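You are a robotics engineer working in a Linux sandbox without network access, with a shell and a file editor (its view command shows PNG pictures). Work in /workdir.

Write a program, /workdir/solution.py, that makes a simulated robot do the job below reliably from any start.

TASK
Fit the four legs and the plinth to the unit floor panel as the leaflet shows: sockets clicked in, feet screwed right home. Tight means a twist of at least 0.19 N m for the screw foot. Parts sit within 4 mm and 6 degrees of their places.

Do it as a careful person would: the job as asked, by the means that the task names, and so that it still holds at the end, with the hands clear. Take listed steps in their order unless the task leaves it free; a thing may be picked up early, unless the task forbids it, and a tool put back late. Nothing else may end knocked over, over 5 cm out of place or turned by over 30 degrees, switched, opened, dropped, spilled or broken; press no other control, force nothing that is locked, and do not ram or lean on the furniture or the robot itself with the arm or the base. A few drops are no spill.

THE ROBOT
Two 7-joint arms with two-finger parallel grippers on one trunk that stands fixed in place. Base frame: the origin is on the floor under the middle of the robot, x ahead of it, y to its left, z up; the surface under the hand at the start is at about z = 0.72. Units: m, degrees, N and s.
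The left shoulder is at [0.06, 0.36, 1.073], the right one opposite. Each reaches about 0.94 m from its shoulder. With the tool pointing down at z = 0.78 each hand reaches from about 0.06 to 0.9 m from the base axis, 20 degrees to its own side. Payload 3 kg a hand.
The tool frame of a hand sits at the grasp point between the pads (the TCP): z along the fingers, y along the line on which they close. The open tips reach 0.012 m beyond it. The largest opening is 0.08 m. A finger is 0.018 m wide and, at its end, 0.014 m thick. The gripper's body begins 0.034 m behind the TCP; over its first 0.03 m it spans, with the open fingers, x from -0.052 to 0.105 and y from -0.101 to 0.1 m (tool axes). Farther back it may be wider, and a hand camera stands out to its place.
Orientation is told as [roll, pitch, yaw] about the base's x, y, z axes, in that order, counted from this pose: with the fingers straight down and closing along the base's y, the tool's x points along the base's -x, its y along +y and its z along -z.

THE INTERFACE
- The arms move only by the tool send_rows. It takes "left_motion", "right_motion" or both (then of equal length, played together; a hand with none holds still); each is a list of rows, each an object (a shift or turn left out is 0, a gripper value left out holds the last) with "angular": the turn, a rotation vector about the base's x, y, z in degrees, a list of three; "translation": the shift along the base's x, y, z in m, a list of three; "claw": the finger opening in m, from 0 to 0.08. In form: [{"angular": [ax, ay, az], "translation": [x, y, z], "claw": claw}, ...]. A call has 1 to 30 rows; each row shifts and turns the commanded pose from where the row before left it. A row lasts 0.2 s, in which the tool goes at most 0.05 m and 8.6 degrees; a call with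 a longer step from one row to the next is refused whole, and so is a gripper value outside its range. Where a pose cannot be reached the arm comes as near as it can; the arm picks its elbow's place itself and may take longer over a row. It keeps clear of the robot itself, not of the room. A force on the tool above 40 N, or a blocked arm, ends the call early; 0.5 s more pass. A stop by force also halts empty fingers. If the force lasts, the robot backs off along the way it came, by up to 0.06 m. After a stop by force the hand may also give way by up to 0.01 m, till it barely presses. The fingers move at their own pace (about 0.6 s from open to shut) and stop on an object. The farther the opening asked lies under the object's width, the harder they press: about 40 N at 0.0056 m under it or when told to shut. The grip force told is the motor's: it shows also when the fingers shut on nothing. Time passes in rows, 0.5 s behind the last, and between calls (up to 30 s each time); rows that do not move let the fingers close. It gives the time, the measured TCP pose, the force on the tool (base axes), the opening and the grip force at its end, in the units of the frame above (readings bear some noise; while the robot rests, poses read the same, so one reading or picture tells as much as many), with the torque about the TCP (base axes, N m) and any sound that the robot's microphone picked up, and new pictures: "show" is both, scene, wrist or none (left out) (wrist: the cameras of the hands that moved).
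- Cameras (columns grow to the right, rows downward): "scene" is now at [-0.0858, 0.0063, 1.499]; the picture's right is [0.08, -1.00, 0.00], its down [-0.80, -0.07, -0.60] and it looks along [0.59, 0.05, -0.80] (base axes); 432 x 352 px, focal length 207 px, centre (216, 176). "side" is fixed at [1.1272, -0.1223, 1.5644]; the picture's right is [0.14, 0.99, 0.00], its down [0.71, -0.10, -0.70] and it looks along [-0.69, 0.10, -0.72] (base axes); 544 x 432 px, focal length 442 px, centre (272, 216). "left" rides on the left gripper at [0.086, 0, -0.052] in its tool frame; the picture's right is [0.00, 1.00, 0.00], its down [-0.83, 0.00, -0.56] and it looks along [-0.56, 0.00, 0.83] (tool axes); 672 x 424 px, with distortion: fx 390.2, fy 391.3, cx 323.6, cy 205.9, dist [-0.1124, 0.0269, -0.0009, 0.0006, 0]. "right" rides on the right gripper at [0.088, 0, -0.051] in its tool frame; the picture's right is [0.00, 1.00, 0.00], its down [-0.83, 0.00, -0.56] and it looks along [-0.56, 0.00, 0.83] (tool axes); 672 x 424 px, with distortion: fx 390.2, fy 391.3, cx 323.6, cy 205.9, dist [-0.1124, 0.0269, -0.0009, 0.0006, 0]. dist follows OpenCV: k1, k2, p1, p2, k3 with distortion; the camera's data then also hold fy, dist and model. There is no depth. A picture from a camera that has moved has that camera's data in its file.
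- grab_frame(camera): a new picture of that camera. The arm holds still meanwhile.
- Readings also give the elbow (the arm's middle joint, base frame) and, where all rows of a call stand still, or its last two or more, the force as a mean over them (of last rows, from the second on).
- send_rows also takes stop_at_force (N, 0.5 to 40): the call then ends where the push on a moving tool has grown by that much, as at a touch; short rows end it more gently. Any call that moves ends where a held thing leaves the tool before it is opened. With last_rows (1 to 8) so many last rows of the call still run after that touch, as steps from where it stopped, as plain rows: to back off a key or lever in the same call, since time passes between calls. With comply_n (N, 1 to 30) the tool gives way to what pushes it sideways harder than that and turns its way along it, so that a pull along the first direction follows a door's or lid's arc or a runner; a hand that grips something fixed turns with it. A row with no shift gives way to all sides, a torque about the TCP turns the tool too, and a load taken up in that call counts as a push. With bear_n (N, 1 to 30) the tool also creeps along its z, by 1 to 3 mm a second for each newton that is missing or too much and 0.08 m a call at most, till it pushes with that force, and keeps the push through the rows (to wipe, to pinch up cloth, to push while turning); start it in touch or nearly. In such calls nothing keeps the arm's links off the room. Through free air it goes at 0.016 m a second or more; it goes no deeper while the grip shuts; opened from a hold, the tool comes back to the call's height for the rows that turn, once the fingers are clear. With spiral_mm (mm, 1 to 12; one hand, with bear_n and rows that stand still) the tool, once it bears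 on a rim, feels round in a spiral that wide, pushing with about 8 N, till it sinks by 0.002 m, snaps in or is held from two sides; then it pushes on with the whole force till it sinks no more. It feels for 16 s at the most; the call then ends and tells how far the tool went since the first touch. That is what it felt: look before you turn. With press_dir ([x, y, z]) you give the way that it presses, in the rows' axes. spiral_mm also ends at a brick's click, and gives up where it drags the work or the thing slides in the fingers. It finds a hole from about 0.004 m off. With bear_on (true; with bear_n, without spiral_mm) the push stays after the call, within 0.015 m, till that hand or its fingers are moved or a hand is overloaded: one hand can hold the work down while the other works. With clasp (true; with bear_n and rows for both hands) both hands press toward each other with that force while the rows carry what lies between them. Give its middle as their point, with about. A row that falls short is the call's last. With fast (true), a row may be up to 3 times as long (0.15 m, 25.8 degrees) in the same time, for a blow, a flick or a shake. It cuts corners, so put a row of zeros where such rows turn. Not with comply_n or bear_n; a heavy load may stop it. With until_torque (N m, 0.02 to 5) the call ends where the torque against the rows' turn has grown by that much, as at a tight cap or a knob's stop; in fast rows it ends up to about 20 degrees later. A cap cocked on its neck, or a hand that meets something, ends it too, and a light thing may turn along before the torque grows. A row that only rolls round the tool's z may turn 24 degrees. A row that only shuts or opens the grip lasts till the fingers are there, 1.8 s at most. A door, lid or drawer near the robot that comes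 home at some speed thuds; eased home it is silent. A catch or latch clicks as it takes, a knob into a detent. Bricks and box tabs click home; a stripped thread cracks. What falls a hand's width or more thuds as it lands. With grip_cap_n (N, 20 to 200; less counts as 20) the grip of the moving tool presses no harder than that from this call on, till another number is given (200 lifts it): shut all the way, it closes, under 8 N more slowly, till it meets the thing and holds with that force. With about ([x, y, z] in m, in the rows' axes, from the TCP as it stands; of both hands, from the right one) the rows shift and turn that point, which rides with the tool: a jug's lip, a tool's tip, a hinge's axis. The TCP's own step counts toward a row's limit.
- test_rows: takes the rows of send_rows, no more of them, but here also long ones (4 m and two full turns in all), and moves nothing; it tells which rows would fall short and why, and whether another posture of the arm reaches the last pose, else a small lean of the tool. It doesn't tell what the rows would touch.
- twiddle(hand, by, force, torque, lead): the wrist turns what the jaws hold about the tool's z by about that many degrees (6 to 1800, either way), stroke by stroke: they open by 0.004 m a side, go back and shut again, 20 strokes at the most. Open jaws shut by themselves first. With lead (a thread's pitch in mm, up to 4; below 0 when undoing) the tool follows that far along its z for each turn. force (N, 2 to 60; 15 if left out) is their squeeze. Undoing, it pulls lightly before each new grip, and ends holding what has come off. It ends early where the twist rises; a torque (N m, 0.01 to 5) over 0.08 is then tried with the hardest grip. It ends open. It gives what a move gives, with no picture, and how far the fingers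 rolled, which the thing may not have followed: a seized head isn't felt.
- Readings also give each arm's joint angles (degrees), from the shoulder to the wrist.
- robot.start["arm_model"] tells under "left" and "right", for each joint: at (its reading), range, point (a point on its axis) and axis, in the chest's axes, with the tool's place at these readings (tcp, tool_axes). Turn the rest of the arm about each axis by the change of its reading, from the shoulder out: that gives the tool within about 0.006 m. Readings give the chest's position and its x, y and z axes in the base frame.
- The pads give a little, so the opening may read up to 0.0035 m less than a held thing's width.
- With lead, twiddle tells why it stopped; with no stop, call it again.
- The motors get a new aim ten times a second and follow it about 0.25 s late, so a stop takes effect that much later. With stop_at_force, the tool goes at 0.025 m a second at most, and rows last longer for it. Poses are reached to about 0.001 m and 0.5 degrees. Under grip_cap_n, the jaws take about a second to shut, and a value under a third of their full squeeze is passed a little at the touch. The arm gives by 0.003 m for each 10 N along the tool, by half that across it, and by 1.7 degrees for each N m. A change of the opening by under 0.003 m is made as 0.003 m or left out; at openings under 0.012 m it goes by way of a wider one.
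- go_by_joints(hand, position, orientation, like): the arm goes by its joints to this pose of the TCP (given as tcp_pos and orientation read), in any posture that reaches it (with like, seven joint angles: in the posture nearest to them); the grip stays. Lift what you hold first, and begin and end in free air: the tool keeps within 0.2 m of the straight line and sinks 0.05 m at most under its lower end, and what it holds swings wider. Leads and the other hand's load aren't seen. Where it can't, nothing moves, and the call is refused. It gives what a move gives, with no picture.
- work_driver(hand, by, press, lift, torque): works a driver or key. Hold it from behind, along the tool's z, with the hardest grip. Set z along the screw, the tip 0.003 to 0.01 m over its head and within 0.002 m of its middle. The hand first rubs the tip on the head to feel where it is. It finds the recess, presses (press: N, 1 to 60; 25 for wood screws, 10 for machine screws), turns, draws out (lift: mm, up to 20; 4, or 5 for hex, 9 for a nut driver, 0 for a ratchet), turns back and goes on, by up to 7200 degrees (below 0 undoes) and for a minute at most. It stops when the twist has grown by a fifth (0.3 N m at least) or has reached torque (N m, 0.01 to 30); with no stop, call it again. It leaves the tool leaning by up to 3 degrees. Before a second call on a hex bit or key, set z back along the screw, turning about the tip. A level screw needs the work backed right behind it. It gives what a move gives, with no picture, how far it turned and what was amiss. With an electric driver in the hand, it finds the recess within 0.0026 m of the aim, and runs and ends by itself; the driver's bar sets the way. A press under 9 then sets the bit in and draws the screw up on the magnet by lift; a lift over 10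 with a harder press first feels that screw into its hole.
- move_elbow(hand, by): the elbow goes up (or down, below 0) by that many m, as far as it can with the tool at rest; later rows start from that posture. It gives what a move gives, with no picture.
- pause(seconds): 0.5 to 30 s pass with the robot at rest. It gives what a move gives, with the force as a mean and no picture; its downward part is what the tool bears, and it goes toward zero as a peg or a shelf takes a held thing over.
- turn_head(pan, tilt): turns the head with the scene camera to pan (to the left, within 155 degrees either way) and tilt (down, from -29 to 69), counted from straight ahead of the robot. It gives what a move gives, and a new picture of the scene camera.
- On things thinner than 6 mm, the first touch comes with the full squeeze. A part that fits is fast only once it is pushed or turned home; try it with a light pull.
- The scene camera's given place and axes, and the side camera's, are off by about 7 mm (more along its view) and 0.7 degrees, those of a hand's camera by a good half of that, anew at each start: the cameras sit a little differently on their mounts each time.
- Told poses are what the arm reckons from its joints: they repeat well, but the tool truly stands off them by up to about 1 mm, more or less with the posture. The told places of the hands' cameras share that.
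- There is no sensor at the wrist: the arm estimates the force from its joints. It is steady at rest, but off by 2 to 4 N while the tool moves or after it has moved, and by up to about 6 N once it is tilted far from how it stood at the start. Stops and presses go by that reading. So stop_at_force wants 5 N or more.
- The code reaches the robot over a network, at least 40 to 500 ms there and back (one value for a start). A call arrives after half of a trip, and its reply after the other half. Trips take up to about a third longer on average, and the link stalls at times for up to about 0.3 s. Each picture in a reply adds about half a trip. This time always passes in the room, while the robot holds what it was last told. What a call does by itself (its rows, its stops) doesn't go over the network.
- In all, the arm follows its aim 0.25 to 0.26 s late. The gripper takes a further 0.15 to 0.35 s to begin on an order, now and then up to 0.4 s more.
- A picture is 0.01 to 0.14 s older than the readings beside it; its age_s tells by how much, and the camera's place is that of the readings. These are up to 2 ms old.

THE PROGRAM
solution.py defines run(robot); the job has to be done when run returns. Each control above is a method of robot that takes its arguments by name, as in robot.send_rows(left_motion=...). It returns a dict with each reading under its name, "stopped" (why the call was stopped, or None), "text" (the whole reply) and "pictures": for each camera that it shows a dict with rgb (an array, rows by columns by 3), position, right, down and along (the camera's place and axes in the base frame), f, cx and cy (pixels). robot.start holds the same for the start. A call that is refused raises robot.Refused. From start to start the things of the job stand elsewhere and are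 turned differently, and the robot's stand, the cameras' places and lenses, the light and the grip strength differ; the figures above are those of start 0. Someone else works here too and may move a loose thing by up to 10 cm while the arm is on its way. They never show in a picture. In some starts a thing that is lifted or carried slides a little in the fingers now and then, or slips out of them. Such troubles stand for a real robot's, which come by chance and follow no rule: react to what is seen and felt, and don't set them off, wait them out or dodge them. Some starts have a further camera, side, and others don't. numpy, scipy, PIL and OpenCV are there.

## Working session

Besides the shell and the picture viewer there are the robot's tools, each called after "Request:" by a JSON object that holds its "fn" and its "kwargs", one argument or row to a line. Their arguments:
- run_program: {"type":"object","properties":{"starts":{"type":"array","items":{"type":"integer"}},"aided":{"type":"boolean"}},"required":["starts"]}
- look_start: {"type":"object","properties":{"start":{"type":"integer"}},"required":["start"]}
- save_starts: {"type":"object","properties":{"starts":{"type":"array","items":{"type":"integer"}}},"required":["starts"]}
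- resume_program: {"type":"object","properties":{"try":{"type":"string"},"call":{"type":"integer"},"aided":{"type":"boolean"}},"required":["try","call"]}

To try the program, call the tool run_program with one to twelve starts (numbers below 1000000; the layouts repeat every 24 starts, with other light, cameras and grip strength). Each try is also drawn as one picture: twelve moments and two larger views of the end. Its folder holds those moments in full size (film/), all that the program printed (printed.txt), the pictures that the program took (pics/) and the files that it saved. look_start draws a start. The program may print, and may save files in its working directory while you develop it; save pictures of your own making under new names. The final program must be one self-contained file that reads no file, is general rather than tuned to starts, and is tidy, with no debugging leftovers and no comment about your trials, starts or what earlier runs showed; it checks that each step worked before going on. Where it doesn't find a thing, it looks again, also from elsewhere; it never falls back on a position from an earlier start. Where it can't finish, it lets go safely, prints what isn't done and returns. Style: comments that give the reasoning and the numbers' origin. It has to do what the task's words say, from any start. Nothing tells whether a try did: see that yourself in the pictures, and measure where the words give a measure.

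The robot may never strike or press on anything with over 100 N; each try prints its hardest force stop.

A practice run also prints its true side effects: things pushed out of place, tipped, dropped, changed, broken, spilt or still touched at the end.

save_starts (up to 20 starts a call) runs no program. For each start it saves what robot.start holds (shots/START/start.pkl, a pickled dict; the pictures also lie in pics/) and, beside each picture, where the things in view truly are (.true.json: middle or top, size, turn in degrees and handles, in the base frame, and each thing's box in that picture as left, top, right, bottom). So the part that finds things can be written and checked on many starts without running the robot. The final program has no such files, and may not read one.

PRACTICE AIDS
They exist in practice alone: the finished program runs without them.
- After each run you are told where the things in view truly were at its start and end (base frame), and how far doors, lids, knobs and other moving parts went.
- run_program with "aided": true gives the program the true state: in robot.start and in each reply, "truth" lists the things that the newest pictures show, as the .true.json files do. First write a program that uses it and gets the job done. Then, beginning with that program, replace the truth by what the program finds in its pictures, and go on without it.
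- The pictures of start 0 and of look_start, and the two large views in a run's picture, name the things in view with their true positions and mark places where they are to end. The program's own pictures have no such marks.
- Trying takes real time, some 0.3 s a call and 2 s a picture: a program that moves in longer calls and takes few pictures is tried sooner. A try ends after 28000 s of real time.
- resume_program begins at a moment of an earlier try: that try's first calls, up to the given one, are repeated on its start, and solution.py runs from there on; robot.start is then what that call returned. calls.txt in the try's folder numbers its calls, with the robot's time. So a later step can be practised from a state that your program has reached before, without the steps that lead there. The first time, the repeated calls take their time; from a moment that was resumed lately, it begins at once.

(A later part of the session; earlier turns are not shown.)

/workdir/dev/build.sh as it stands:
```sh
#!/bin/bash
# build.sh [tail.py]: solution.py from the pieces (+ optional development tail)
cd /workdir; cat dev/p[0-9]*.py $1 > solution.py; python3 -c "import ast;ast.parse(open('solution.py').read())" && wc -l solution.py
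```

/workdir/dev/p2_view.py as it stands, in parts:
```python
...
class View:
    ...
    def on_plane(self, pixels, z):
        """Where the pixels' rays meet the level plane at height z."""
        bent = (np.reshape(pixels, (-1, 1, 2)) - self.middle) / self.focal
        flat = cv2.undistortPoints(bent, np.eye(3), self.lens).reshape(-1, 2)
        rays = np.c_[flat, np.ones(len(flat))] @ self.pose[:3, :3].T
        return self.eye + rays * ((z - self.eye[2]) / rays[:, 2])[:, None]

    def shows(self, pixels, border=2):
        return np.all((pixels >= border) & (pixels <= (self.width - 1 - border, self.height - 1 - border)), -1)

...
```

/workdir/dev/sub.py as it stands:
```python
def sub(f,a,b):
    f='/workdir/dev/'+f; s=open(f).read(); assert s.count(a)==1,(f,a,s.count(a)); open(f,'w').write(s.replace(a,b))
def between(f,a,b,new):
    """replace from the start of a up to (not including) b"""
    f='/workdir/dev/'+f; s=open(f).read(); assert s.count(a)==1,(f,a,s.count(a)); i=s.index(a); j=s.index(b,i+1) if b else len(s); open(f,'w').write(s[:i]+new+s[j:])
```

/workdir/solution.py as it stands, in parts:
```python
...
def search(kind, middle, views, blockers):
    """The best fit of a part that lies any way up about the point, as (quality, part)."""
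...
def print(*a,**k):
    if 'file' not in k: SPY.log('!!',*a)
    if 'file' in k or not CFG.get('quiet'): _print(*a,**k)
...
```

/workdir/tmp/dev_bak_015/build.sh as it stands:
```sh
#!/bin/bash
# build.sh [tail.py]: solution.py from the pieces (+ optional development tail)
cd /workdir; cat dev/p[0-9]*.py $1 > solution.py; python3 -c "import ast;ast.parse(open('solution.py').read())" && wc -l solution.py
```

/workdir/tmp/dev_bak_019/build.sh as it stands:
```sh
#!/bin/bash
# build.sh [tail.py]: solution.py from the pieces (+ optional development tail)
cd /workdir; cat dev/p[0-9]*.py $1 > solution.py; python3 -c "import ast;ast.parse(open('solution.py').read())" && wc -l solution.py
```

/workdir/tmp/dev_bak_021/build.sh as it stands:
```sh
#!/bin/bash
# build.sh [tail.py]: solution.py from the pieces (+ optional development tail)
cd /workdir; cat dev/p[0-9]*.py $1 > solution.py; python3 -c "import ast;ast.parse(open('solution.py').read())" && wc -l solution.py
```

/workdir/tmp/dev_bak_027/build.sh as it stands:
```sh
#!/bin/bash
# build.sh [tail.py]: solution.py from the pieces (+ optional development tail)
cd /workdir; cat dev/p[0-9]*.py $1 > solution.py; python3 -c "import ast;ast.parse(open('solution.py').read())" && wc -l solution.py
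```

```bash
cd /workdir; grep -n "FIT plinth" -A80 runs/028_start67/log.txt | cut -c1-200; wc -l runs/028_start67/log.txt; head -30 runs/028_start67/log.txt | cut -c1-200
```

```text
43: 781 1520s == FIT plinth 0 real 383
44- 781 1520s   plan none
45- 813 1584s    survey missing {}
46- 813 1584s   plan right direct from [   4.2 -204.1   49.7] tilt 32 tool 33/10 c11.8 w16
47- 816 1600s    come_to plinth q0.69 moved [ 0.  -0.  -0.1] [-0.4 -0.5  0.3] 
48- 819 1605s    homed True [0.5 0.  0.2] [ 0. -0.  0.]
49- 827 1617s    taken w16.1
50- 829 1618s    measure plinth True q0.73 moved [-0.6  0.   3.3] [ 0.4 -0.6  0.3] 
51- 829 1618s    sight [-0.1 -0.   0. ] hold [-35.5  -0.5 125.2]
52- 832 1622s    homed True [ 0.1  0.1 -0.4] [0.1 0.2 0.1]
53- 833 1627s    lowered True [ 0.2 -0.   2.8] [0.1 0.1 0.1]
54- 833 1627s    let_in plinth True 1 [ 0.   0.2 -3.2] [0.1 0.1 0.1]
55- 845 1651s    look_round missing {}
56- 845 1651s    confirmed plinth [ 0.5 -0.2 -0.5]
57- 846 1655s !! All parts are fitted.
57 runs/028_start67/log.txt
 553    0s == FIT socket 0 real 0
 553    0s   plan none
 570 1116s    survey missing {}
 570 1116s == FIT socket 1 real 23
 570 1116s   plan none
 586 1143s    survey missing {}
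 586 1143s == FIT socket 2 real 45
 586 1143s   plan none
 602 1170s    survey missing {}
 602 1170s == FIT socket 3 real 66
 602 1170s   plan none
 618 1198s    survey missing {}
 618 1198s == FIT tube 2 real 89
 618 1198s   plan none
 635 1226s    survey missing {'plinth': 1}
 635 1226s == FIT tube 3 real 118
 635 1226s   plan none
 651 1259s    survey missing {'plinth': 1}
 651 1259s == FIT tube 0 real 149
 651 1259s   plan none
 667 1291s    survey missing {'plinth': 1}
 667 1291s == FIT tube 1 real 178
 667 1291s   plan none
 683 1324s    survey missing {'plinth': 1}
 683 1324s == FIT clip 0 real 207
 683 1324s   plan none
 700 1357s    survey missing {'plinth': 1}
 700 1357s == FIT clip 1 real 236
 700 1357s   plan none
 716 1388s    survey missing {'plinth': 1}
```

```bash
cd /workdir; echo '{"views":1,"limit":5400,"quiet":1}' > dev/cfg.json; dev/build.sh; awk 'length>120{print FILENAME": "FNR": "length}' dev/p[0-9]*.py; python3 - <<'EOF'
import ast,re,collections
src=open('/workdir/solution.py').read(); t=ast.parse(src)
defs=[]
for n in ast.walk(t):
    if isinstance(n,(ast.FunctionDef,ast.ClassDef)): defs.append(n.name)
for n in t.body:
    if isinstance(n,ast.Assign):
        for x in n.targets:
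            defs+= [y.id for y in ast.walk(x) if isinstance(y,ast.Name)]
    if isinstance(n,(ast.Import,ast.ImportFrom)): defs+=[a.asname or a.name for a in n.names]
uses=collections.Counter([n.id for n in ast.walk(t) if isinstance(n,ast.Name) and isinstance(n.ctx,ast.Load)]+[n.attr for n in ast.walk(t) if isinstance(n,ast.Attribute) and isinstance(n.ctx,ast.Load)])
print('unused',[d for d in defs if not uses[d]])
print('attrs never read',{n.attr for n in ast.walk(t) if isinstance(n,ast.Attribute) and isinstance(n.ctx,ast.Store) and not uses[n.attr]})
for f in ast.walk(t):
    if isinstance(f,ast.FunctionDef):
        loads={n.id for n in ast.walk(f) if isinstance(n,ast.Name) and isinstance(n.ctx,ast.Load)}
        st={n.id for n in ast.walk(f) if isinstance(n,ast.Name) and isinstance(n.ctx,ast.Store)}|{a.arg for a in f.args.args}
        u=st-loads-{'_','self'}
        if u: print(f.name,u)
print([l for l in src.split('\n') if re.search(r'open\(|pickle|truth|trial|\brun \d|start \d|print\(',l)])
print(len(re.findall(r'\n\n\n\n',src)))
EOF
sed -n '/^def take_stock/,/^# -----/p' solution.py
```

```text
1977 solution.py
unused ['run', 'on_plane']
attrs never read set()
['                print(f"Trying again: {trouble}.")', '                print(f"While clearing away: {trouble}.")', '        print(f"Not fitted: {undone}." if undone else "All parts are fitted.")', '        print(f"Stopping: {trouble}.")']
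0
def take_stock(scene, views):
    """Brings the scene's loose parts up to date with new pictures."""
    def accept(rating, part):
        if rating > CONVINCING and has_room(part, scene):
            scene.parts.append(part)

    for part in scene.loose():
        witnesses = in_sight(part, views, scene.bodies([part]))
        if len(witnesses) >= 2:
            scene.forget(part)
            rating = quality(part, witnesses, scene.bodies())
            if part.kind != "plinth" and CONVINCING < rating and (part.doubts or rating < 0.5):
                rival = search(part.kind, carry(part.pose, part.shape.filling.mean(0)), witnesses, scene.bodies())
                if rival[0] > rating:
                    rating, part.pose = rival[0], rival[1].pose
            accept(rating, part)
    for kind in ("plinth", "tube", "socket", "foot", "clip"):
        # A part that went missing while it was being fitted may well have landed in its place.
        places = [shift(z=STANDS[kind]) @ place for place in PLACES[kind]
                  if kind in scene.last_seen and not scene.fitted(place)]
        for part in (Part(kind, scene.bench @ spot) for spot in SLOTS[kind] + places):
            if scene.missing(kind) and len(showing(views, part.centre)) >= 2:
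                accept(quality(part, showing(views, part.centre), scene.bodies()), part)
    if scene.missing("plinth"):
        # It stands near where it was last, or has slipped and leans on something, there or at the legs.
        stand = scene.bench @ SLOTS["plinth"][0]
        last = at(np.r_[scene.last_seen.get("plinth", stand)[:2, 3], stand[2, 3]], stand)
        tries = (last, 0), (last, 50), (scene.bench @ PLACES["plinth"][0], 50)
        accept(*max((find_standing(scene, "plinth", views, *where) for where in tries), key=lambda fit: fit[0]))
    for kind in ("clip", "socket", "tube", "foot"):
        for middle in itertools.islice(unexplained(kind, views, scene), 8 if scene.missing(kind) else 0):
            if len(showing(views, middle)) >= 2:
                accept(*search(kind, middle, showing(views, middle), scene.bodies()))
            if not scene.missing(kind):
                break


def find_standing(scene, kind, views, middle, lean=0):
    """The best fit, as (quality, thing), of a big thing that stands within 0.13 m and 25 degrees of a pose.

    Where it may lean, by up to so many degrees, it may also stand on a rack or beside the board.
    """
    thing, blockers, spread = Part(kind, middle), scene.bodies(), (0.1, 0.13, 25 * MM * bool(lean), 25, lean)
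    poses = np.array([middle @ shift(x, y, z) @ turn(Z, yaw) @ turn(X, tilt) for x, y, z, yaw, tilt
                      in np.random.default_rng(0).uniform(-1, 1, (6000 if lean else 2500, 5)) * spread])
    promising = np.argsort(-contrast(thing, poses, views, 15 * MM))[:50]
    freedom = (15 * MM, 15 * MM, 10 * MM, 10, 3, 4) if lean else (15 * MM, 15 * MM, 5 * MM, 0, 0, 4)
    best_of(thing, climb(thing, poses[promising], views, freedom, middle), views, blockers, freedom, middle)
    # Its short ends weigh little, so the fit starts again from places along its length.
    offers = [thing.pose @ shift(x=step * MM) for step in range(-42, 43, 6)]
    rating = best_of(thing, offers, views, blockers, freedom, middle)
    # A lone edge at the border of the pictures would fit any lean.
    return rating * (kind != "plinth" or len(showing(views, thing.centre)) >= 2), thing


# ------------------------------------------------- the panel and the cameras
```

```bash
cd /workdir; cat > tmp/e4.py <<'EOF'
exec(open('/workdir/dev/sub.py').read())
between('p2_view.py','    def on_plane(','    def shows(','')
EOF
python3 tmp/e4.py; dev/build.sh; cp solution.py tmp/final_029.py; md5sum solution.py
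```

```text
1970 solution.py
08e5625159ba3326b2ed8953b6f4cc7f  solution.py
```

Request:
{"fn": "run_program", "kwargs": {
  "starts": [78,79,80,81,82,83,84,85,86,87,88,89]
}}

```text
start 78: the program ran to its end; ended at 1495 s after 693 calls; force stops 0; side effects: none; picture: runs/029_start78/film.png
truly, at the start (base frame, m): leg tube middle [0.633, -0.148, 0.791], turned -90.0 degrees; leg tube middle [0.708, -0.148, 0.791], turned -90.0 degrees; leg tube middle [0.783, -0.148, 0.791], turned -90.0 degrees; leg tube middle [0.858, -0.148, 0.791], turned -90.0 degrees; plinth clip middle [0.817, 0.571, 0.745], turned 18.0 degrees; plinth clip middle [0.84, 0.422, 0.745], turned -26.0 degrees; plinth board middle [0.738, -0.301, 0.804], turned -90.0 degrees; leg socket middle [0.628, 0.527, 0.757], turned -90.0 degrees; screw foot middle [0.608, -0.225, 0.762], turned -90.0 degrees; leg socket middle [0.628, 0.432, 0.757], turned -90.0 degrees; screw foot middle [0.562, -0.148, 0.76], turned -68.0 degrees; leg socket middle [0.726, 0.609, 0.74], turned 92.0 degrees; screw foot middle [0.772, -0.225, 0.762], turned -90.0 degrees; leg socket middle [0.738, 0.432, 0.757], turned -90.0 degrees; screw foot middle [0.89, -0.226, 0.761], turned -6.0 degrees; unit floor panel middle [0.723, 0.137, 0.744], turned -90.0 degrees
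truly, at the end (base frame, m): leg tube middle [0.805, 0.322, 0.814], turned -89.0 degrees; leg tube middle [0.641, 0.322, 0.814], turned -90.0 degrees; leg tube middle [0.805, -0.018, 0.814], turned -91.0 degrees; leg tube middle [0.642, -0.018, 0.814], turned -90.0 degrees; plinth clip middle [0.642, -0.028, 0.793], turned -90.0 degrees; plinth clip middle [0.806, -0.028, 0.793], turned -91.0 degrees; plinth board middle [0.723, -0.063, 0.822], turned -90.0 degrees; leg socket middle [0.805, 0.322, 0.762], turned -90.0 degrees; screw foot middle [0.641, 0.322, 0.867], turned -61.0 degrees; leg socket middle [0.641, 0.322, 0.762], turned -90.0 degrees; screw foot middle [0.805, 0.322, 0.867], turned -45.0 degrees; leg socket middle [0.805, -0.018, 0.763], turned -90.0 degrees; screw foot middle [0.805, -0.018, 0.867], turned -34.0 degrees; leg socket middle [0.641, -0.018, 0.763], turned -90.0 degrees; screw foot middle [0.642, -0.018, 0.867], turned -41.0 degrees
truly, parts that move: vice handle turns from 0 (shut) to 5040 (open) degrees: 1440 at the start, 1440 to 1440 on the way, 1440 at the end
Trying again: the socket sits askew in the hand.
Trying again: the fingers missed the clip.
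All parts are fitted.

start 79: the program ran to its end; ended at 1281 s after 709 calls; force stops 0; side effects: none; picture: runs/029_start79/film.png
truly, at the start (base frame, m): leg tube middle [0.433, -0.098, 0.791], turned -90.0 degrees; leg tube middle [0.508, -0.098, 0.791], turned -90.0 degrees; leg tube middle [0.376, -0.088, 0.791], turned 117.0 degrees; leg tube middle [0.79, -0.047, 0.734], turned 100.0 degrees; plinth clip middle [0.675, 0.575, 0.745], turned 136.0 degrees; plinth clip middle [0.679, 0.499, 0.745], turned -85.0 degrees; plinth board middle [0.538, -0.252, 0.804], turned -90.0 degrees; leg socket middle [0.39, 0.675, 0.745], turned 104.0 degrees; screw foot middle [0.408, -0.175, 0.762], turned -90.0 degrees; leg socket middle [0.428, 0.482, 0.757], turned -90.0 degrees; screw foot middle [0.49, -0.175, 0.762], turned -90.0 degrees; leg socket middle [0.538, 0.577, 0.757], turned -90.0 degrees; screw foot middle [0.582, -0.096, 0.76], turned 157.0 degrees; leg socket middle [0.538, 0.482, 0.757], turned -90.0 degrees; screw foot middle [0.654, -0.175, 0.762], turned -90.0 degrees; unit floor panel middle [0.523, 0.187, 0.744], turned -90.0 degrees
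truly, at the end (base frame, m): leg tube middle [0.605, 0.032, 0.814], turned -90.0 degrees; leg tube middle [0.605, 0.372, 0.814], turned -89.0 degrees; leg tube middle [0.441, 0.372, 0.814], turned -180.0 degrees; leg tube middle [0.441, 0.032, 0.814], turned -180.0 degrees; plinth clip middle [0.605, 0.022, 0.793], turned -90.0 degrees; plinth clip middle [0.441, 0.022, 0.793], turned -90.0 degrees; plinth board middle [0.522, -0.014, 0.822], turned -90.0 degrees; leg socket middle [0.441, 0.372, 0.763], turned -90.0 degrees; screw foot middle [0.441, 0.032, 0.867], turned -87.0 degrees; leg socket middle [0.605, 0.372, 0.762], turned -90.0 degrees; screw foot middle [0.441, 0.372, 0.867], turned -42.0 degrees; leg socket middle [0.441, 0.032, 0.763], turned -90.0 degrees; screw foot middle [0.605, 0.372, 0.867], turned -148.0 degrees; leg socket middle [0.605, 0.032, 0.763], turned -90.0 degrees; screw foot middle [0.605, 0.032, 0.867], turned -69.0 degrees
truly, parts that move: vice handle turns from 0 (shut) to 5040 (open) degrees: 1440 at the start, 1440 to 1440 on the way, 1440 at the end
Trying again: the clip slipped in the left hand.
All parts are fitted.

start 80: the program ran to its end; ended at 1157 s after 631 calls; force stops 0; side effects: none; picture: runs/029_start80/film.png
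truly, at the start (base frame, m): leg tube middle [0.463, -0.209, 0.791], turned -89.0 degrees; leg tube middle [0.879, -0.178, 0.734], turned 84.0 degrees; leg tube middle [0.683, -0.198, 0.791], turned -90.0 degrees; leg tube middle [0.758, -0.198, 0.791], turned -90.0 degrees; plinth clip middle [0.789, 0.49, 0.745], turned -129.0 degrees; plinth clip middle [0.725, 0.368, 0.745], turned 64.0 degrees; plinth board middle [0.638, -0.352, 0.804], turned -90.0 degrees; leg socket middle [0.523, 0.567, 0.745], turned 98.0 degrees; screw foot middle [0.471, -0.278, 0.761], turned 92.0 degrees; leg socket middle [0.528, 0.382, 0.757], turned -90.0 degrees; screw foot middle [0.59, -0.275, 0.762], turned -90.0 degrees; leg socket middle [0.682, 0.531, 0.75], turned 13.0 degrees; screw foot middle [0.672, -0.275, 0.762], turned -90.0 degrees; leg socket middle [0.638, 0.382, 0.757], turned -90.0 degrees; screw foot middle [0.754, -0.275, 0.762], turned -90.0 degrees; unit floor panel middle [0.623, 0.087, 0.744], turned -90.0 degrees
truly, at the end (base frame, m): leg tube middle [0.705, 0.272, 0.814], turned -91.0 degrees; leg tube middle [0.541, -0.068, 0.814], turned 0.0 degrees; leg tube middle [0.54, 0.272, 0.814], turned -90.0 degrees; leg tube middle [0.704, -0.068, 0.814], turned -90.0 degrees; plinth clip middle [0.705, -0.078, 0.793], turned -90.0 degrees; plinth clip middle [0.541, -0.078, 0.793], turned -90.0 degrees; plinth board middle [0.623, -0.114, 0.822], turned -90.0 degrees; leg socket middle [0.541, 0.272, 0.762], turned -90.0 degrees; screw foot middle [0.705, 0.272, 0.867], turned 153.0 degrees; leg socket middle [0.541, -0.068, 0.763], turned -90.0 degrees; screw foot middle [0.704, -0.068, 0.867], turned -68.0 degrees; leg socket middle [0.705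, 0.272, 0.762], turned -90.0 degrees; screw foot middle [0.54, 0.272, 0.867], turned 14.0 degrees; leg socket middle [0.705, -0.068, 0.762], turned -90.0 degrees; screw foot middle [0.541, -0.068, 0.867], turned -62.0 degrees
truly, parts that move: vice handle turns from 0 (shut) to 5040 (open) degrees: 1440 at the start, 1440 to 1440 on the way, 1440 at the end
All parts are fitted.

start 81: the program ran to its end; ended at 1189 s after 654 calls; force stops 0; side effects: none; picture: runs/029_start81/film.png
truly, at the start (base frame, m): leg tube middle [0.533, -0.098, 0.791], turned -90.0 degrees; leg tube middle [0.608, -0.098, 0.791], turned -90.0 degrees; leg tube middle [0.683, -0.098, 0.791], turned -90.0 degrees; leg tube middle [0.873, -0.061, 0.734], turned -139.0 degrees; plinth clip middle [0.804, 0.632, 0.738], turned -41.0 degrees; plinth clip middle [0.752, 0.498, 0.745], turned -93.0 degrees; plinth board middle [0.638, -0.252, 0.804], turned -90.0 degrees; leg socket middle [0.528, 0.577, 0.757], turned -90.0 degrees; screw foot middle [0.462, -0.128, 0.76], turned -48.0 degrees; leg socket middle [0.528, 0.482, 0.757], turned -90.0 degrees; screw foot middle [0.59, -0.175, 0.762], turned -90.0 degrees; leg socket middle [0.708, 0.593, 0.755], turned 153.0 degrees; screw foot middle [0.672, -0.175, 0.762], turned -90.0 degrees; leg socket middle [0.638, 0.482, 0.757], turned -90.0 degrees; screw foot middle [0.754, -0.175, 0.762], turned -90.0 degrees; unit floor panel middle [0.623, 0.187, 0.744], turned -90.0 degrees
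truly, at the end (base frame, m): leg tube middle [0.705, 0.371, 0.814], turned -89.0 degrees; leg tube middle [0.541, 0.372, 0.814], turned -90.0 degrees; leg tube middle [0.705, 0.031, 0.814], turned -91.0 degrees; leg tube middle [0.541, 0.031, 0.814], turned -89.0 degrees; plinth clip middle [0.541, 0.022, 0.793], turned -90.0 degrees; plinth clip middle [0.705, 0.021, 0.793], turned -90.0 degrees; plinth board middle [0.623, -0.014, 0.822], turned -90.0 degrees; leg socket middle [0.705, 0.371, 0.762], turned -90.0 degrees; screw foot middle [0.705, 0.371, 0.867], turned -79.0 degrees; leg socket middle [0.541, 0.031, 0.763], turned -90.0 degrees; screw foot middle [0.541, 0.372, 0.867], turned -48.0 degrees; leg socket middle [0.541, 0.371, 0.762], turned 90.0 degrees; screw foot middle [0.705, 0.031, 0.867], turned -86.0 degrees; leg socket middle [0.705, 0.031, 0.762], turned -90.0 degrees; screw foot middle [0.541, 0.031, 0.867], turned -50.0 degrees
truly, parts that move: vice handle turns from 0 (shut) to 5040 (open) degrees: 1440 at the start, 1440 to 1440 on the way, 1440 at the end
All parts are fitted.

start 82: the program ran to its end; ended at 1091 s after 597 calls; force stops 0; side effects: none; picture: runs/029_start82/film.png
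truly, at the start (base frame, m): leg tube middle [0.533, -0.198, 0.791], turned -90.0 degrees; leg tube middle [0.489, -0.179, 0.791], turned -83.0 degrees; leg tube middle [0.683, -0.198, 0.791], turned -90.0 degrees; leg tube middle [0.758, -0.198, 0.791], turned -90.0 degrees; plinth clip middle [0.746, 0.477, 0.745], turned -90.0 degrees; plinth clip middle [0.798, 0.343, 0.745], turned 2.0 degrees; plinth board middle [0.638, -0.351, 0.804], turned -90.0 degrees; leg socket middle [0.528, 0.477, 0.757], turned -90.0 degrees; screw foot middle [0.466, -0.249, 0.76], turned -87.0 degrees; leg socket middle [0.528, 0.382, 0.757], turned -90.0 degrees; screw foot middle [0.59, -0.275, 0.762], turned -90.0 degrees; leg socket middle [0.638, 0.477, 0.757], turned -90.0 degrees; screw foot middle [0.672, -0.275, 0.762], turned -90.0 degrees; leg socket middle [0.638, 0.382, 0.757], turned -90.0 degrees; screw foot middle [0.754, -0.275, 0.762], turned -90.0 degrees; unit floor panel middle [0.623, 0.087, 0.744], turned -90.0 degrees
truly, at the end (base frame, m): leg tube middle [0.541, 0.271, 0.814], turned -88.0 degrees; leg tube middle [0.705, 0.272, 0.814], turned -89.0 degrees; leg tube middle [0.705, -0.068, 0.814], turned -90.0 degrees; leg tube middle [0.542, -0.069, 0.814], turned -90.0 degrees; plinth clip middle [0.705, -0.077, 0.793], turned -90.0 degrees; plinth clip middle [0.541, -0.078, 0.793], turned -91.0 degrees; plinth board middle [0.624, -0.112, 0.822], turned -90.0 degrees; leg socket middle [0.705, 0.272, 0.763], turned -90.0 degrees; screw foot middle [0.705, 0.272, 0.867], turned -111.0 degrees; leg socket middle [0.541, 0.271, 0.762], turned -90.0 degrees; screw foot middle [0.542, -0.069, 0.867], turned -71.0 degrees; leg socket middle [0.541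, -0.069, 0.763], turned -90.0 degrees; screw foot middle [0.705, -0.068, 0.867], turned -60.0 degrees; leg socket middle [0.705, -0.068, 0.762], turned -90.0 degrees; screw foot middle [0.541, 0.271, 0.867], turned 31.0 degrees
truly, parts that move: vice handle turns from 0 (shut) to 5040 (open) degrees: 1440 at the start, 1440 to 1440 on the way, 1440 at the end
All parts are fitted.

start 83: the program ran to its end; ended at 1191 s after 660 calls; force stops 0; side effects: none; picture: runs/029_start83/film.png
truly, at the start (base frame, m): leg tube middle [0.333, -0.198, 0.791], turned -90.0 degrees; leg tube middle [0.408, -0.198, 0.791], turned -90.0 degrees; leg tube middle [0.483, -0.198, 0.791], turned -90.0 degrees; leg tube middle [0.691, -0.261, 0.734], turned -168.0 degrees; plinth clip middle [0.595, 0.487, 0.745], turned 46.0 degrees; plinth clip middle [0.591, 0.405, 0.745], turned -13.0 degrees; plinth board middle [0.438, -0.351, 0.804], turned -90.0 degrees; leg socket middle [0.328, 0.477, 0.757], turned -90.0 degrees; screw foot middle [0.308, -0.275, 0.762], turned -90.0 degrees; leg socket middle [0.328, 0.382, 0.757], turned -90.0 degrees; screw foot middle [0.39, -0.275, 0.762], turned -90.0 degrees; leg socket middle [0.421, 0.547, 0.748], turned 179.0 degrees; screw foot middle [0.472, -0.275, 0.762], turned -90.0 degrees; leg socket middle [0.438, 0.382, 0.757], turned -90.0 degrees; screw foot middle [0.554, -0.275, 0.762], turned -90.0 degrees; unit legs leaflet middle [0.764, 0.089, 0.853], turned -102.0 degrees
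truly, at the end (base frame, m): leg tube middle [0.505, -0.069, 0.814], turned -92.0 degrees; leg tube middle [0.341, 0.271, 0.814], turned -89.0 degrees; leg tube middle [0.505, 0.271, 0.814], turned -90.0 degrees; leg tube middle [0.34, -0.068, 0.814], turned -90.0 degrees; plinth clip middle [0.505, -0.078, 0.793], turned -90.0 degrees; plinth clip middle [0.341, -0.078, 0.793], turned -90.0 degrees; plinth board middle [0.423, -0.113, 0.822], turned -90.0 degrees; leg socket middle [0.341, 0.272, 0.762], turned 90.0 degrees; screw foot middle [0.505, 0.271, 0.867], turned -53.0 degrees; leg socket middle [0.505, 0.271, 0.762], turned -90.0 degrees; screw foot middle [0.505, -0.069, 0.867], turned -70.0 degrees; leg socket middle [0.341, -0.068, 0.763], turned 90.0 degrees; screw foot middle [0.341, 0.271, 0.867], turned 18.0 degrees; leg socket middle [0.505, -0.069, 0.762], turned -90.0 degrees; screw foot middle [0.34, -0.068, 0.867], turned -39.0 degrees
truly, parts that move: vice handle turns from 0 (shut) to 5040 (open) degrees: 1440 at the start, 1440 to 1440 on the way, 1440 at the end
Trying again: the clip is not where it was.
Trying again: the clip slipped in the left hand.
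All parts are fitted.

start 84: the program ran to its end; ended at 1275 s after 668 calls; force stops 0; side effects: none; picture: runs/029_start84/film.png
truly, at the start (base frame, m): leg tube middle [0.483, -0.198, 0.791], turned -90.0 degrees; leg tube middle [0.409, -0.209, 0.791], turned 22.0 degrees; leg tube middle [0.633, -0.198, 0.791], turned -90.0 degrees; leg tube middle [0.852, -0.125, 0.734], turned -95.0 degrees; plinth clip middle [0.696, 0.477, 0.745], turned -90.0 degrees; plinth clip middle [0.692, 0.403, 0.745], turned -90.0 degrees; plinth board middle [0.588, -0.352, 0.804], turned -90.0 degrees; leg socket middle [0.478, 0.477, 0.757], turned -90.0 degrees; screw foot middle [0.458, -0.275, 0.762], turned -90.0 degrees; leg socket middle [0.478, 0.382, 0.757], turned -90.0 degrees; screw foot middle [0.54, -0.275, 0.762], turned -90.0 degrees; leg socket middle [0.624, 0.559, 0.74], turned -98.0 degrees; screw foot middle [0.622, -0.275, 0.762], turned -90.0 degrees; leg socket middle [0.588, 0.382, 0.757], turned -90.0 degrees; screw foot middle [0.826, -0.225, 0.745], turned -130.0 degrees; unit floor panel middle [0.573, 0.087, 0.744], turned -90.0 degrees
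truly, at the end (base frame, m): leg tube middle [0.655, 0.272, 0.814], turned -89.0 degrees; leg tube middle [0.491, 0.271, 0.814], turned 90.0 degrees; leg tube middle [0.655, -0.069, 0.814], turned -90.0 degrees; leg tube middle [0.491, -0.068, 0.814], turned -89.0 degrees; plinth clip middle [0.491, -0.078, 0.793], turned -90.0 degrees; plinth clip middle [0.655, -0.078, 0.793], turned -90.0 degrees; plinth board middle [0.572, -0.114, 0.822], turned -90.0 degrees; leg socket middle [0.655, 0.272, 0.762], turned -90.0 degrees; screw foot middle [0.655, 0.272, 0.867], turned -50.0 degrees; leg socket middle [0.491, 0.272, 0.762], turned -90.0 degrees; screw foot middle [0.491, 0.271, 0.867], turned -56.0 degrees; leg socket middle [0.655, -0.068, 0.762], turned 90.0 degrees; screw foot middle [0.655, -0.069, 0.867], turned -78.0 degrees; leg socket middle [0.491, -0.068, 0.763], turned -90.0 degrees; screw foot middle [0.491, -0.068, 0.867], turned 142.0 degrees
truly, parts that move: vice handle turns from 0 (shut) to 5040 (open) degrees: 1440 at the start, 1440 to 1440 on the way, 1440 at the end
Trying again: the tube sits askew in the hand.
All parts are fitted.

start 85: the program ran to its end; ended at 1251 s after 680 calls; force stops 0; side effects: none; picture: runs/029_start85/film.png
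truly, at the start (base frame, m): leg tube middle [0.533, -0.198, 0.791], turned -90.0 degrees; leg tube middle [0.608, -0.198, 0.791], turned -90.0 degrees; leg tube middle [0.48, -0.205, 0.791], turned 72.0 degrees; leg tube middle [0.758, -0.198, 0.791], turned -90.0 degrees; plinth clip middle [0.802, 0.479, 0.744], turned 150.0 degrees; plinth clip middle [0.716, 0.451, 0.745], turned 19.0 degrees; plinth board middle [0.638, -0.352, 0.804], turned -90.0 degrees; leg socket middle [0.522, 0.539, 0.748], turned 126.0 degrees; screw foot middle [0.508, -0.275, 0.762], turned -90.0 degrees; leg socket middle [0.528, 0.382, 0.757], turned -90.0 degrees; screw foot middle [0.59, -0.275, 0.762], turned -90.0 degrees; leg socket middle [0.617, 0.58, 0.745], turned 119.0 degrees; screw foot middle [0.672, -0.275, 0.762], turned -90.0 degrees; leg socket middle [0.638, 0.382, 0.757], turned -90.0 degrees; screw foot middle [0.682, -0.193, 0.76], turned -77.0 degrees; unit floor panel middle [0.623, 0.087, 0.744], turned -90.0 degrees
truly, at the end (base frame, m): leg tube middle [0.54, 0.272, 0.814], turned -90.0 degrees; leg tube middle [0.541, -0.068, 0.814], turned -89.0 degrees; leg tube middle [0.704, 0.272, 0.814], turned 90.0 degrees; leg tube middle [0.705, -0.068, 0.814], turned -89.0 degrees; plinth clip middle [0.541, -0.078, 0.793], turned -90.0 degrees; plinth clip middle [0.705, -0.078, 0.793], turned -90.0 degrees; plinth board middle [0.623, -0.113, 0.822], turned -90.0 degrees; leg socket middle [0.705, 0.272, 0.763], turned 90.0 degrees; screw foot middle [0.704, 0.272, 0.867], turned -42.0 degrees; leg socket middle [0.541, -0.068, 0.763], turned -90.0 degrees; screw foot middle [0.541, -0.068, 0.867], turned -65.0 degrees; leg socket middle [0.541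, 0.272, 0.763], turned -90.0 degrees; screw foot middle [0.705, -0.068, 0.867], turned -73.0 degrees; leg socket middle [0.705, -0.068, 0.762], turned -90.0 degrees; screw foot middle [0.54, 0.272, 0.867], turned 40.0 degrees
truly, parts that move: vice handle turns from 0 (shut) to 5040 (open) degrees: 1440 at the start, 1440 to 1440 on the way, 1440 at the end
Trying again: the clip is not where it was.
All parts are fitted.

start 86: the program ran to its end; ended at 1305 s after 646 calls; force stops 0; side effects: none; picture: runs/029_start86/film.png
truly, at the start (base frame, m): leg tube middle [0.428, -0.136, 0.791], turned 23.0 degrees; leg tube middle [0.558, -0.148, 0.791], turned -90.0 degrees; leg tube middle [0.633, -0.148, 0.791], turned -90.0 degrees; leg tube middle [0.708, -0.148, 0.791], turned -90.0 degrees; plinth clip middle [0.676, 0.57, 0.745], turned 51.0 degrees; plinth clip middle [0.726, 0.433, 0.745], turned 7.0 degrees; plinth board middle [0.588, -0.301, 0.804], turned -90.0 degrees; leg socket middle [0.478, 0.527, 0.757], turned -90.0 degrees; screw foot middle [0.458, -0.225, 0.762], turned -90.0 degrees; leg socket middle [0.478, 0.432, 0.757], turned -90.0 degrees; screw foot middle [0.54, -0.225, 0.762], turned -90.0 degrees; leg socket middle [0.58, 0.621, 0.745], turned -97.0 degrees; screw foot middle [0.622, -0.225, 0.762], turned -90.0 degrees; leg socket middle [0.588, 0.432, 0.757], turned -90.0 degrees; screw foot middle [0.704, -0.225, 0.762], turned -90.0 degrees; unit floor panel middle [0.573, 0.137, 0.744], turned -90.0 degrees
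truly, at the end (base frame, m): leg tube middle [0.656, 0.321, 0.814], turned 91.0 degrees; leg tube middle [0.491, 0.322, 0.814], turned -89.0 degrees; leg tube middle [0.491, -0.018, 0.814], turned -90.0 degrees; leg tube middle [0.655, -0.019, 0.814], turned -91.0 degrees; plinth clip middle [0.655, -0.029, 0.793], turned -92.0 degrees; plinth clip middle [0.49, -0.028, 0.793], turned -91.0 degrees; plinth board middle [0.571, -0.064, 0.822], turned -90.0 degrees; leg socket middle [0.656, 0.321, 0.762], turned -90.0 degrees; screw foot middle [0.656, 0.321, 0.867], turned -45.0 degrees; leg socket middle [0.491, -0.018, 0.763], turned -90.0 degrees; screw foot middle [0.491, 0.322, 0.867], turned -92.0 degrees; leg socket middle [0.492, 0.322, 0.762], turned 90.0 degrees; screw foot middle [0.491, -0.018, 0.867], turned -48.0 degrees; leg socket middle [0.655, -0.019, 0.762], turned -90.0 degrees; screw foot middle [0.655, -0.019, 0.867], turned -79.0 degrees
truly, parts that move: vice handle turns from 0 (shut) to 5040 (open) degrees: 1440 at the start, 1440 to 1440 on the way, 1440 at the end
Trying again: the socket is not where it was.
All parts are fitted.

start 87: the program ran to its end; ended at 1400 s after 645 calls; force stops 0; side effects: none; picture: runs/029_start87/film.png
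truly, at the start (base frame, m): leg tube middle [0.483, -0.298, 0.791], turned -90.0 degrees; leg tube middle [0.558, -0.298, 0.791], turned -90.0 degrees; leg tube middle [0.633, -0.298, 0.791], turned -90.0 degrees; leg tube middle [0.411, -0.3, 0.791], turned -157.0 degrees; plinth clip middle [0.712, 0.416, 0.745], turned -113.0 degrees; plinth clip middle [0.685, 0.267, 0.745], turned 136.0 degrees; plinth board middle [0.588, -0.452, 0.804], turned -90.0 degrees; leg socket middle [0.478, 0.377, 0.757], turned -90.0 degrees; screw foot middle [0.409, -0.379, 0.76], turned -23.0 degrees; leg socket middle [0.478, 0.282, 0.757], turned -90.0 degrees; screw foot middle [0.54, -0.375, 0.762], turned -90.0 degrees; leg socket middle [0.608, 0.471, 0.745], turned 81.0 degrees; screw foot middle [0.622, -0.375, 0.762], turned -90.0 degrees; leg socket middle [0.588, 0.282, 0.757], turned -90.0 degrees; screw foot middle [0.704, -0.375, 0.762], turned -90.0 degrees; unit floor panel middle [0.573, -0.013, 0.744], turned -90.0 degrees
truly, at the end (base frame, m): leg tube middle [0.492, -0.168, 0.814], turned -91.0 degrees; leg tube middle [0.492, 0.172, 0.814], turned -88.0 degrees; leg tube middle [0.656, -0.168, 0.814], turned -90.0 degrees; leg tube middle [0.656, 0.172, 0.814], turned -89.0 degrees; plinth clip middle [0.656, -0.178, 0.793], turned -91.0 degrees; plinth clip middle [0.492, -0.177, 0.793], turned -91.0 degrees; plinth board middle [0.573, -0.213, 0.822], turned -90.0 degrees; leg socket middle [0.656, 0.172, 0.762], turned -90.0 degrees; screw foot middle [0.492, -0.168, 0.867], turned 5.0 degrees; leg socket middle [0.656, -0.168, 0.762], turned -90.0 degrees; screw foot middle [0.656, 0.172, 0.867], turned 12.0 degrees; leg socket middle [0.492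, 0.172, 0.762], turned 90.0 degrees; screw foot middle [0.656, -0.168, 0.867], turned -67.0 degrees; leg socket middle [0.492, -0.168, 0.762], turned -90.0 degrees; screw foot middle [0.492, 0.172, 0.867], turned -30.0 degrees
truly, parts that move: vice handle turns from 0 (shut) to 5040 (open) degrees: 1440 at the start, 1440 to 1440 on the way, 1440 at the end
Trying again: the socket slipped in the left hand.
All parts are fitted.

start 88: the program ran to its end; ended at 1130 s after 619 calls; force stops 0; side effects: none; picture: runs/029_start88/film.png
truly, at the start (base frame, m): leg tube middle [0.433, -0.198, 0.791], turned -90.0 degrees; leg tube middle [0.383, -0.198, 0.791], turned 179.0 degrees; leg tube middle [0.583, -0.198, 0.791], turned -90.0 degrees; leg tube middle [0.658, -0.198, 0.791], turned -90.0 degrees; plinth clip middle [0.655, 0.469, 0.745], turned 79.0 degrees; plinth clip middle [0.653, 0.368, 0.745], turned 47.0 degrees; plinth board middle [0.538, -0.352, 0.804], turned -90.0 degrees; leg socket middle [0.374, 0.553, 0.749], turned 123.0 degrees; screw foot middle [0.408, -0.275, 0.762], turned -90.0 degrees; leg socket middle [0.428, 0.382, 0.757], turned -90.0 degrees; screw foot middle [0.49, -0.275, 0.762], turned -90.0 degrees; leg socket middle [0.538, 0.477, 0.757], turned -90.0 degrees; screw foot middle [0.572, -0.275, 0.762], turned -90.0 degrees; leg socket middle [0.538, 0.382, 0.757], turned -90.0 degrees; screw foot middle [0.724, -0.276, 0.739], turned -62.0 degrees; unit floor panel middle [0.523, 0.087, 0.744], turned -90.0 degrees
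truly, at the end (base frame, m): leg tube middle [0.442, -0.068, 0.814], turned -89.0 degrees; leg tube middle [0.605, 0.272, 0.814], turned 179.0 degrees; leg tube middle [0.441, 0.272, 0.814], turned -90.0 degrees; leg tube middle [0.605, -0.068, 0.814], turned -90.0 degrees; plinth clip middle [0.441, -0.077, 0.793], turned -91.0 degrees; plinth clip middle [0.605, -0.077, 0.793], turned -90.0 degrees; plinth board middle [0.522, -0.112, 0.822], turned -90.0 degrees; leg socket middle [0.441, 0.272, 0.762], turned 90.0 degrees; screw foot middle [0.605, 0.272, 0.867], turned -46.0 degrees; leg socket middle [0.605, 0.272, 0.763], turned -90.0 degrees; screw foot middle [0.605, -0.068, 0.867], turned -79.0 degrees; leg socket middle [0.442, -0.068, 0.763], turned -90.0 degrees; screw foot middle [0.441, 0.272, 0.867], turned -40.0 degrees; leg socket middle [0.606, -0.068, 0.762], turned -90.0 degrees; screw foot middle [0.442, -0.067, 0.867], turned 104.0 degrees
truly, parts that move: vice handle turns from 0 (shut) to 5040 (open) degrees: 1440 at the start, 1440 to 1440 on the way, 1440 at the end
All parts are fitted.

start 89: the program ran to its end; ended at 1388 s after 662 calls; force stops 0; side effects: none; picture: runs/029_start89/film.png
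truly, at the start (base frame, m): leg tube middle [0.433, -0.298, 0.791], turned -90.0 degrees; leg tube middle [0.387, -0.294, 0.791], turned 4.0 degrees; leg tube middle [0.583, -0.298, 0.791], turned -90.0 degrees; leg tube middle [0.658, -0.298, 0.791], turned -90.0 degrees; plinth clip middle [0.715, 0.365, 0.738], turned -91.0 degrees; plinth clip middle [0.689, 0.285, 0.745], turned 0.0 degrees; plinth board middle [0.538, -0.451, 0.804], turned -90.0 degrees; leg socket middle [0.428, 0.377, 0.757], turned -90.0 degrees; screw foot middle [0.408, -0.375, 0.762], turned -90.0 degrees; leg socket middle [0.428, 0.282, 0.757], turned -90.0 degrees; screw foot middle [0.49, -0.375, 0.762], turned -90.0 degrees; leg socket middle [0.557, 0.449, 0.748], turned 120.0 degrees; screw foot middle [0.572, -0.375, 0.762], turned -90.0 degrees; leg socket middle [0.538, 0.282, 0.757], turned -90.0 degrees; screw foot middle [0.69, -0.363, 0.761], turned -154.0 degrees; unit floor panel middle [0.523, -0.013, 0.744], turned -90.0 degrees
truly, at the end (base frame, m): leg tube middle [0.441, -0.168, 0.814], turned -90.0 degrees; leg tube middle [0.604, 0.173, 0.814], turned 0.0 degrees; leg tube middle [0.605, -0.168, 0.814], turned -89.0 degrees; leg tube middle [0.441, 0.172, 0.814], turned -89.0 degrees; plinth clip middle [0.605, -0.177, 0.793], turned -89.0 degrees; plinth clip middle [0.441, -0.178, 0.793], turned -90.0 degrees; plinth board middle [0.522, -0.213, 0.822], turned -89.0 degrees; leg socket middle [0.441, 0.172, 0.762], turned -90.0 degrees; screw foot middle [0.441, -0.168, 0.867], turned -42.0 degrees; leg socket middle [0.604, 0.173, 0.763], turned -90.0 degrees; screw foot middle [0.605, -0.168, 0.867], turned -67.0 degrees; leg socket middle [0.441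, -0.168, 0.763], turned 90.0 degrees; screw foot middle [0.441, 0.172, 0.867], turned -40.0 degrees; leg socket middle [0.605, -0.167, 0.762], turned -90.0 degrees; screw foot middle [0.604, 0.173, 0.867], turned -110.0 degrees
truly, parts that move: vice handle turns from 0 (shut) to 5040 (open) degrees: 1440 at the start, 1440 to 1440 on the way, 1440 at the end
All parts are fitted.
```

```bash
cd /workdir; python3 - <<'EOF'
import cv2,glob,numpy as np
ims=[]
for s in range(78,90):
    im=cv2.imread(sorted(glob.glob(f'runs/029_start{s}/pics/*.png'),key=lambda f:int(f.split('/')[-1].split('_')[0]))[-4])
    im=cv2.resize(im,(403,254),interpolation=cv2.INTER_AREA); cv2.putText(im,str(s),(5,20),0,0.7,(0,255,255),2); ims.append(im)
cv2.imwrite('tmp/a.png',np.vstack([np.hstack(ims[i:i+3]) for i in range(0,12,3)]))
EOF
```

```text
(no output)
```

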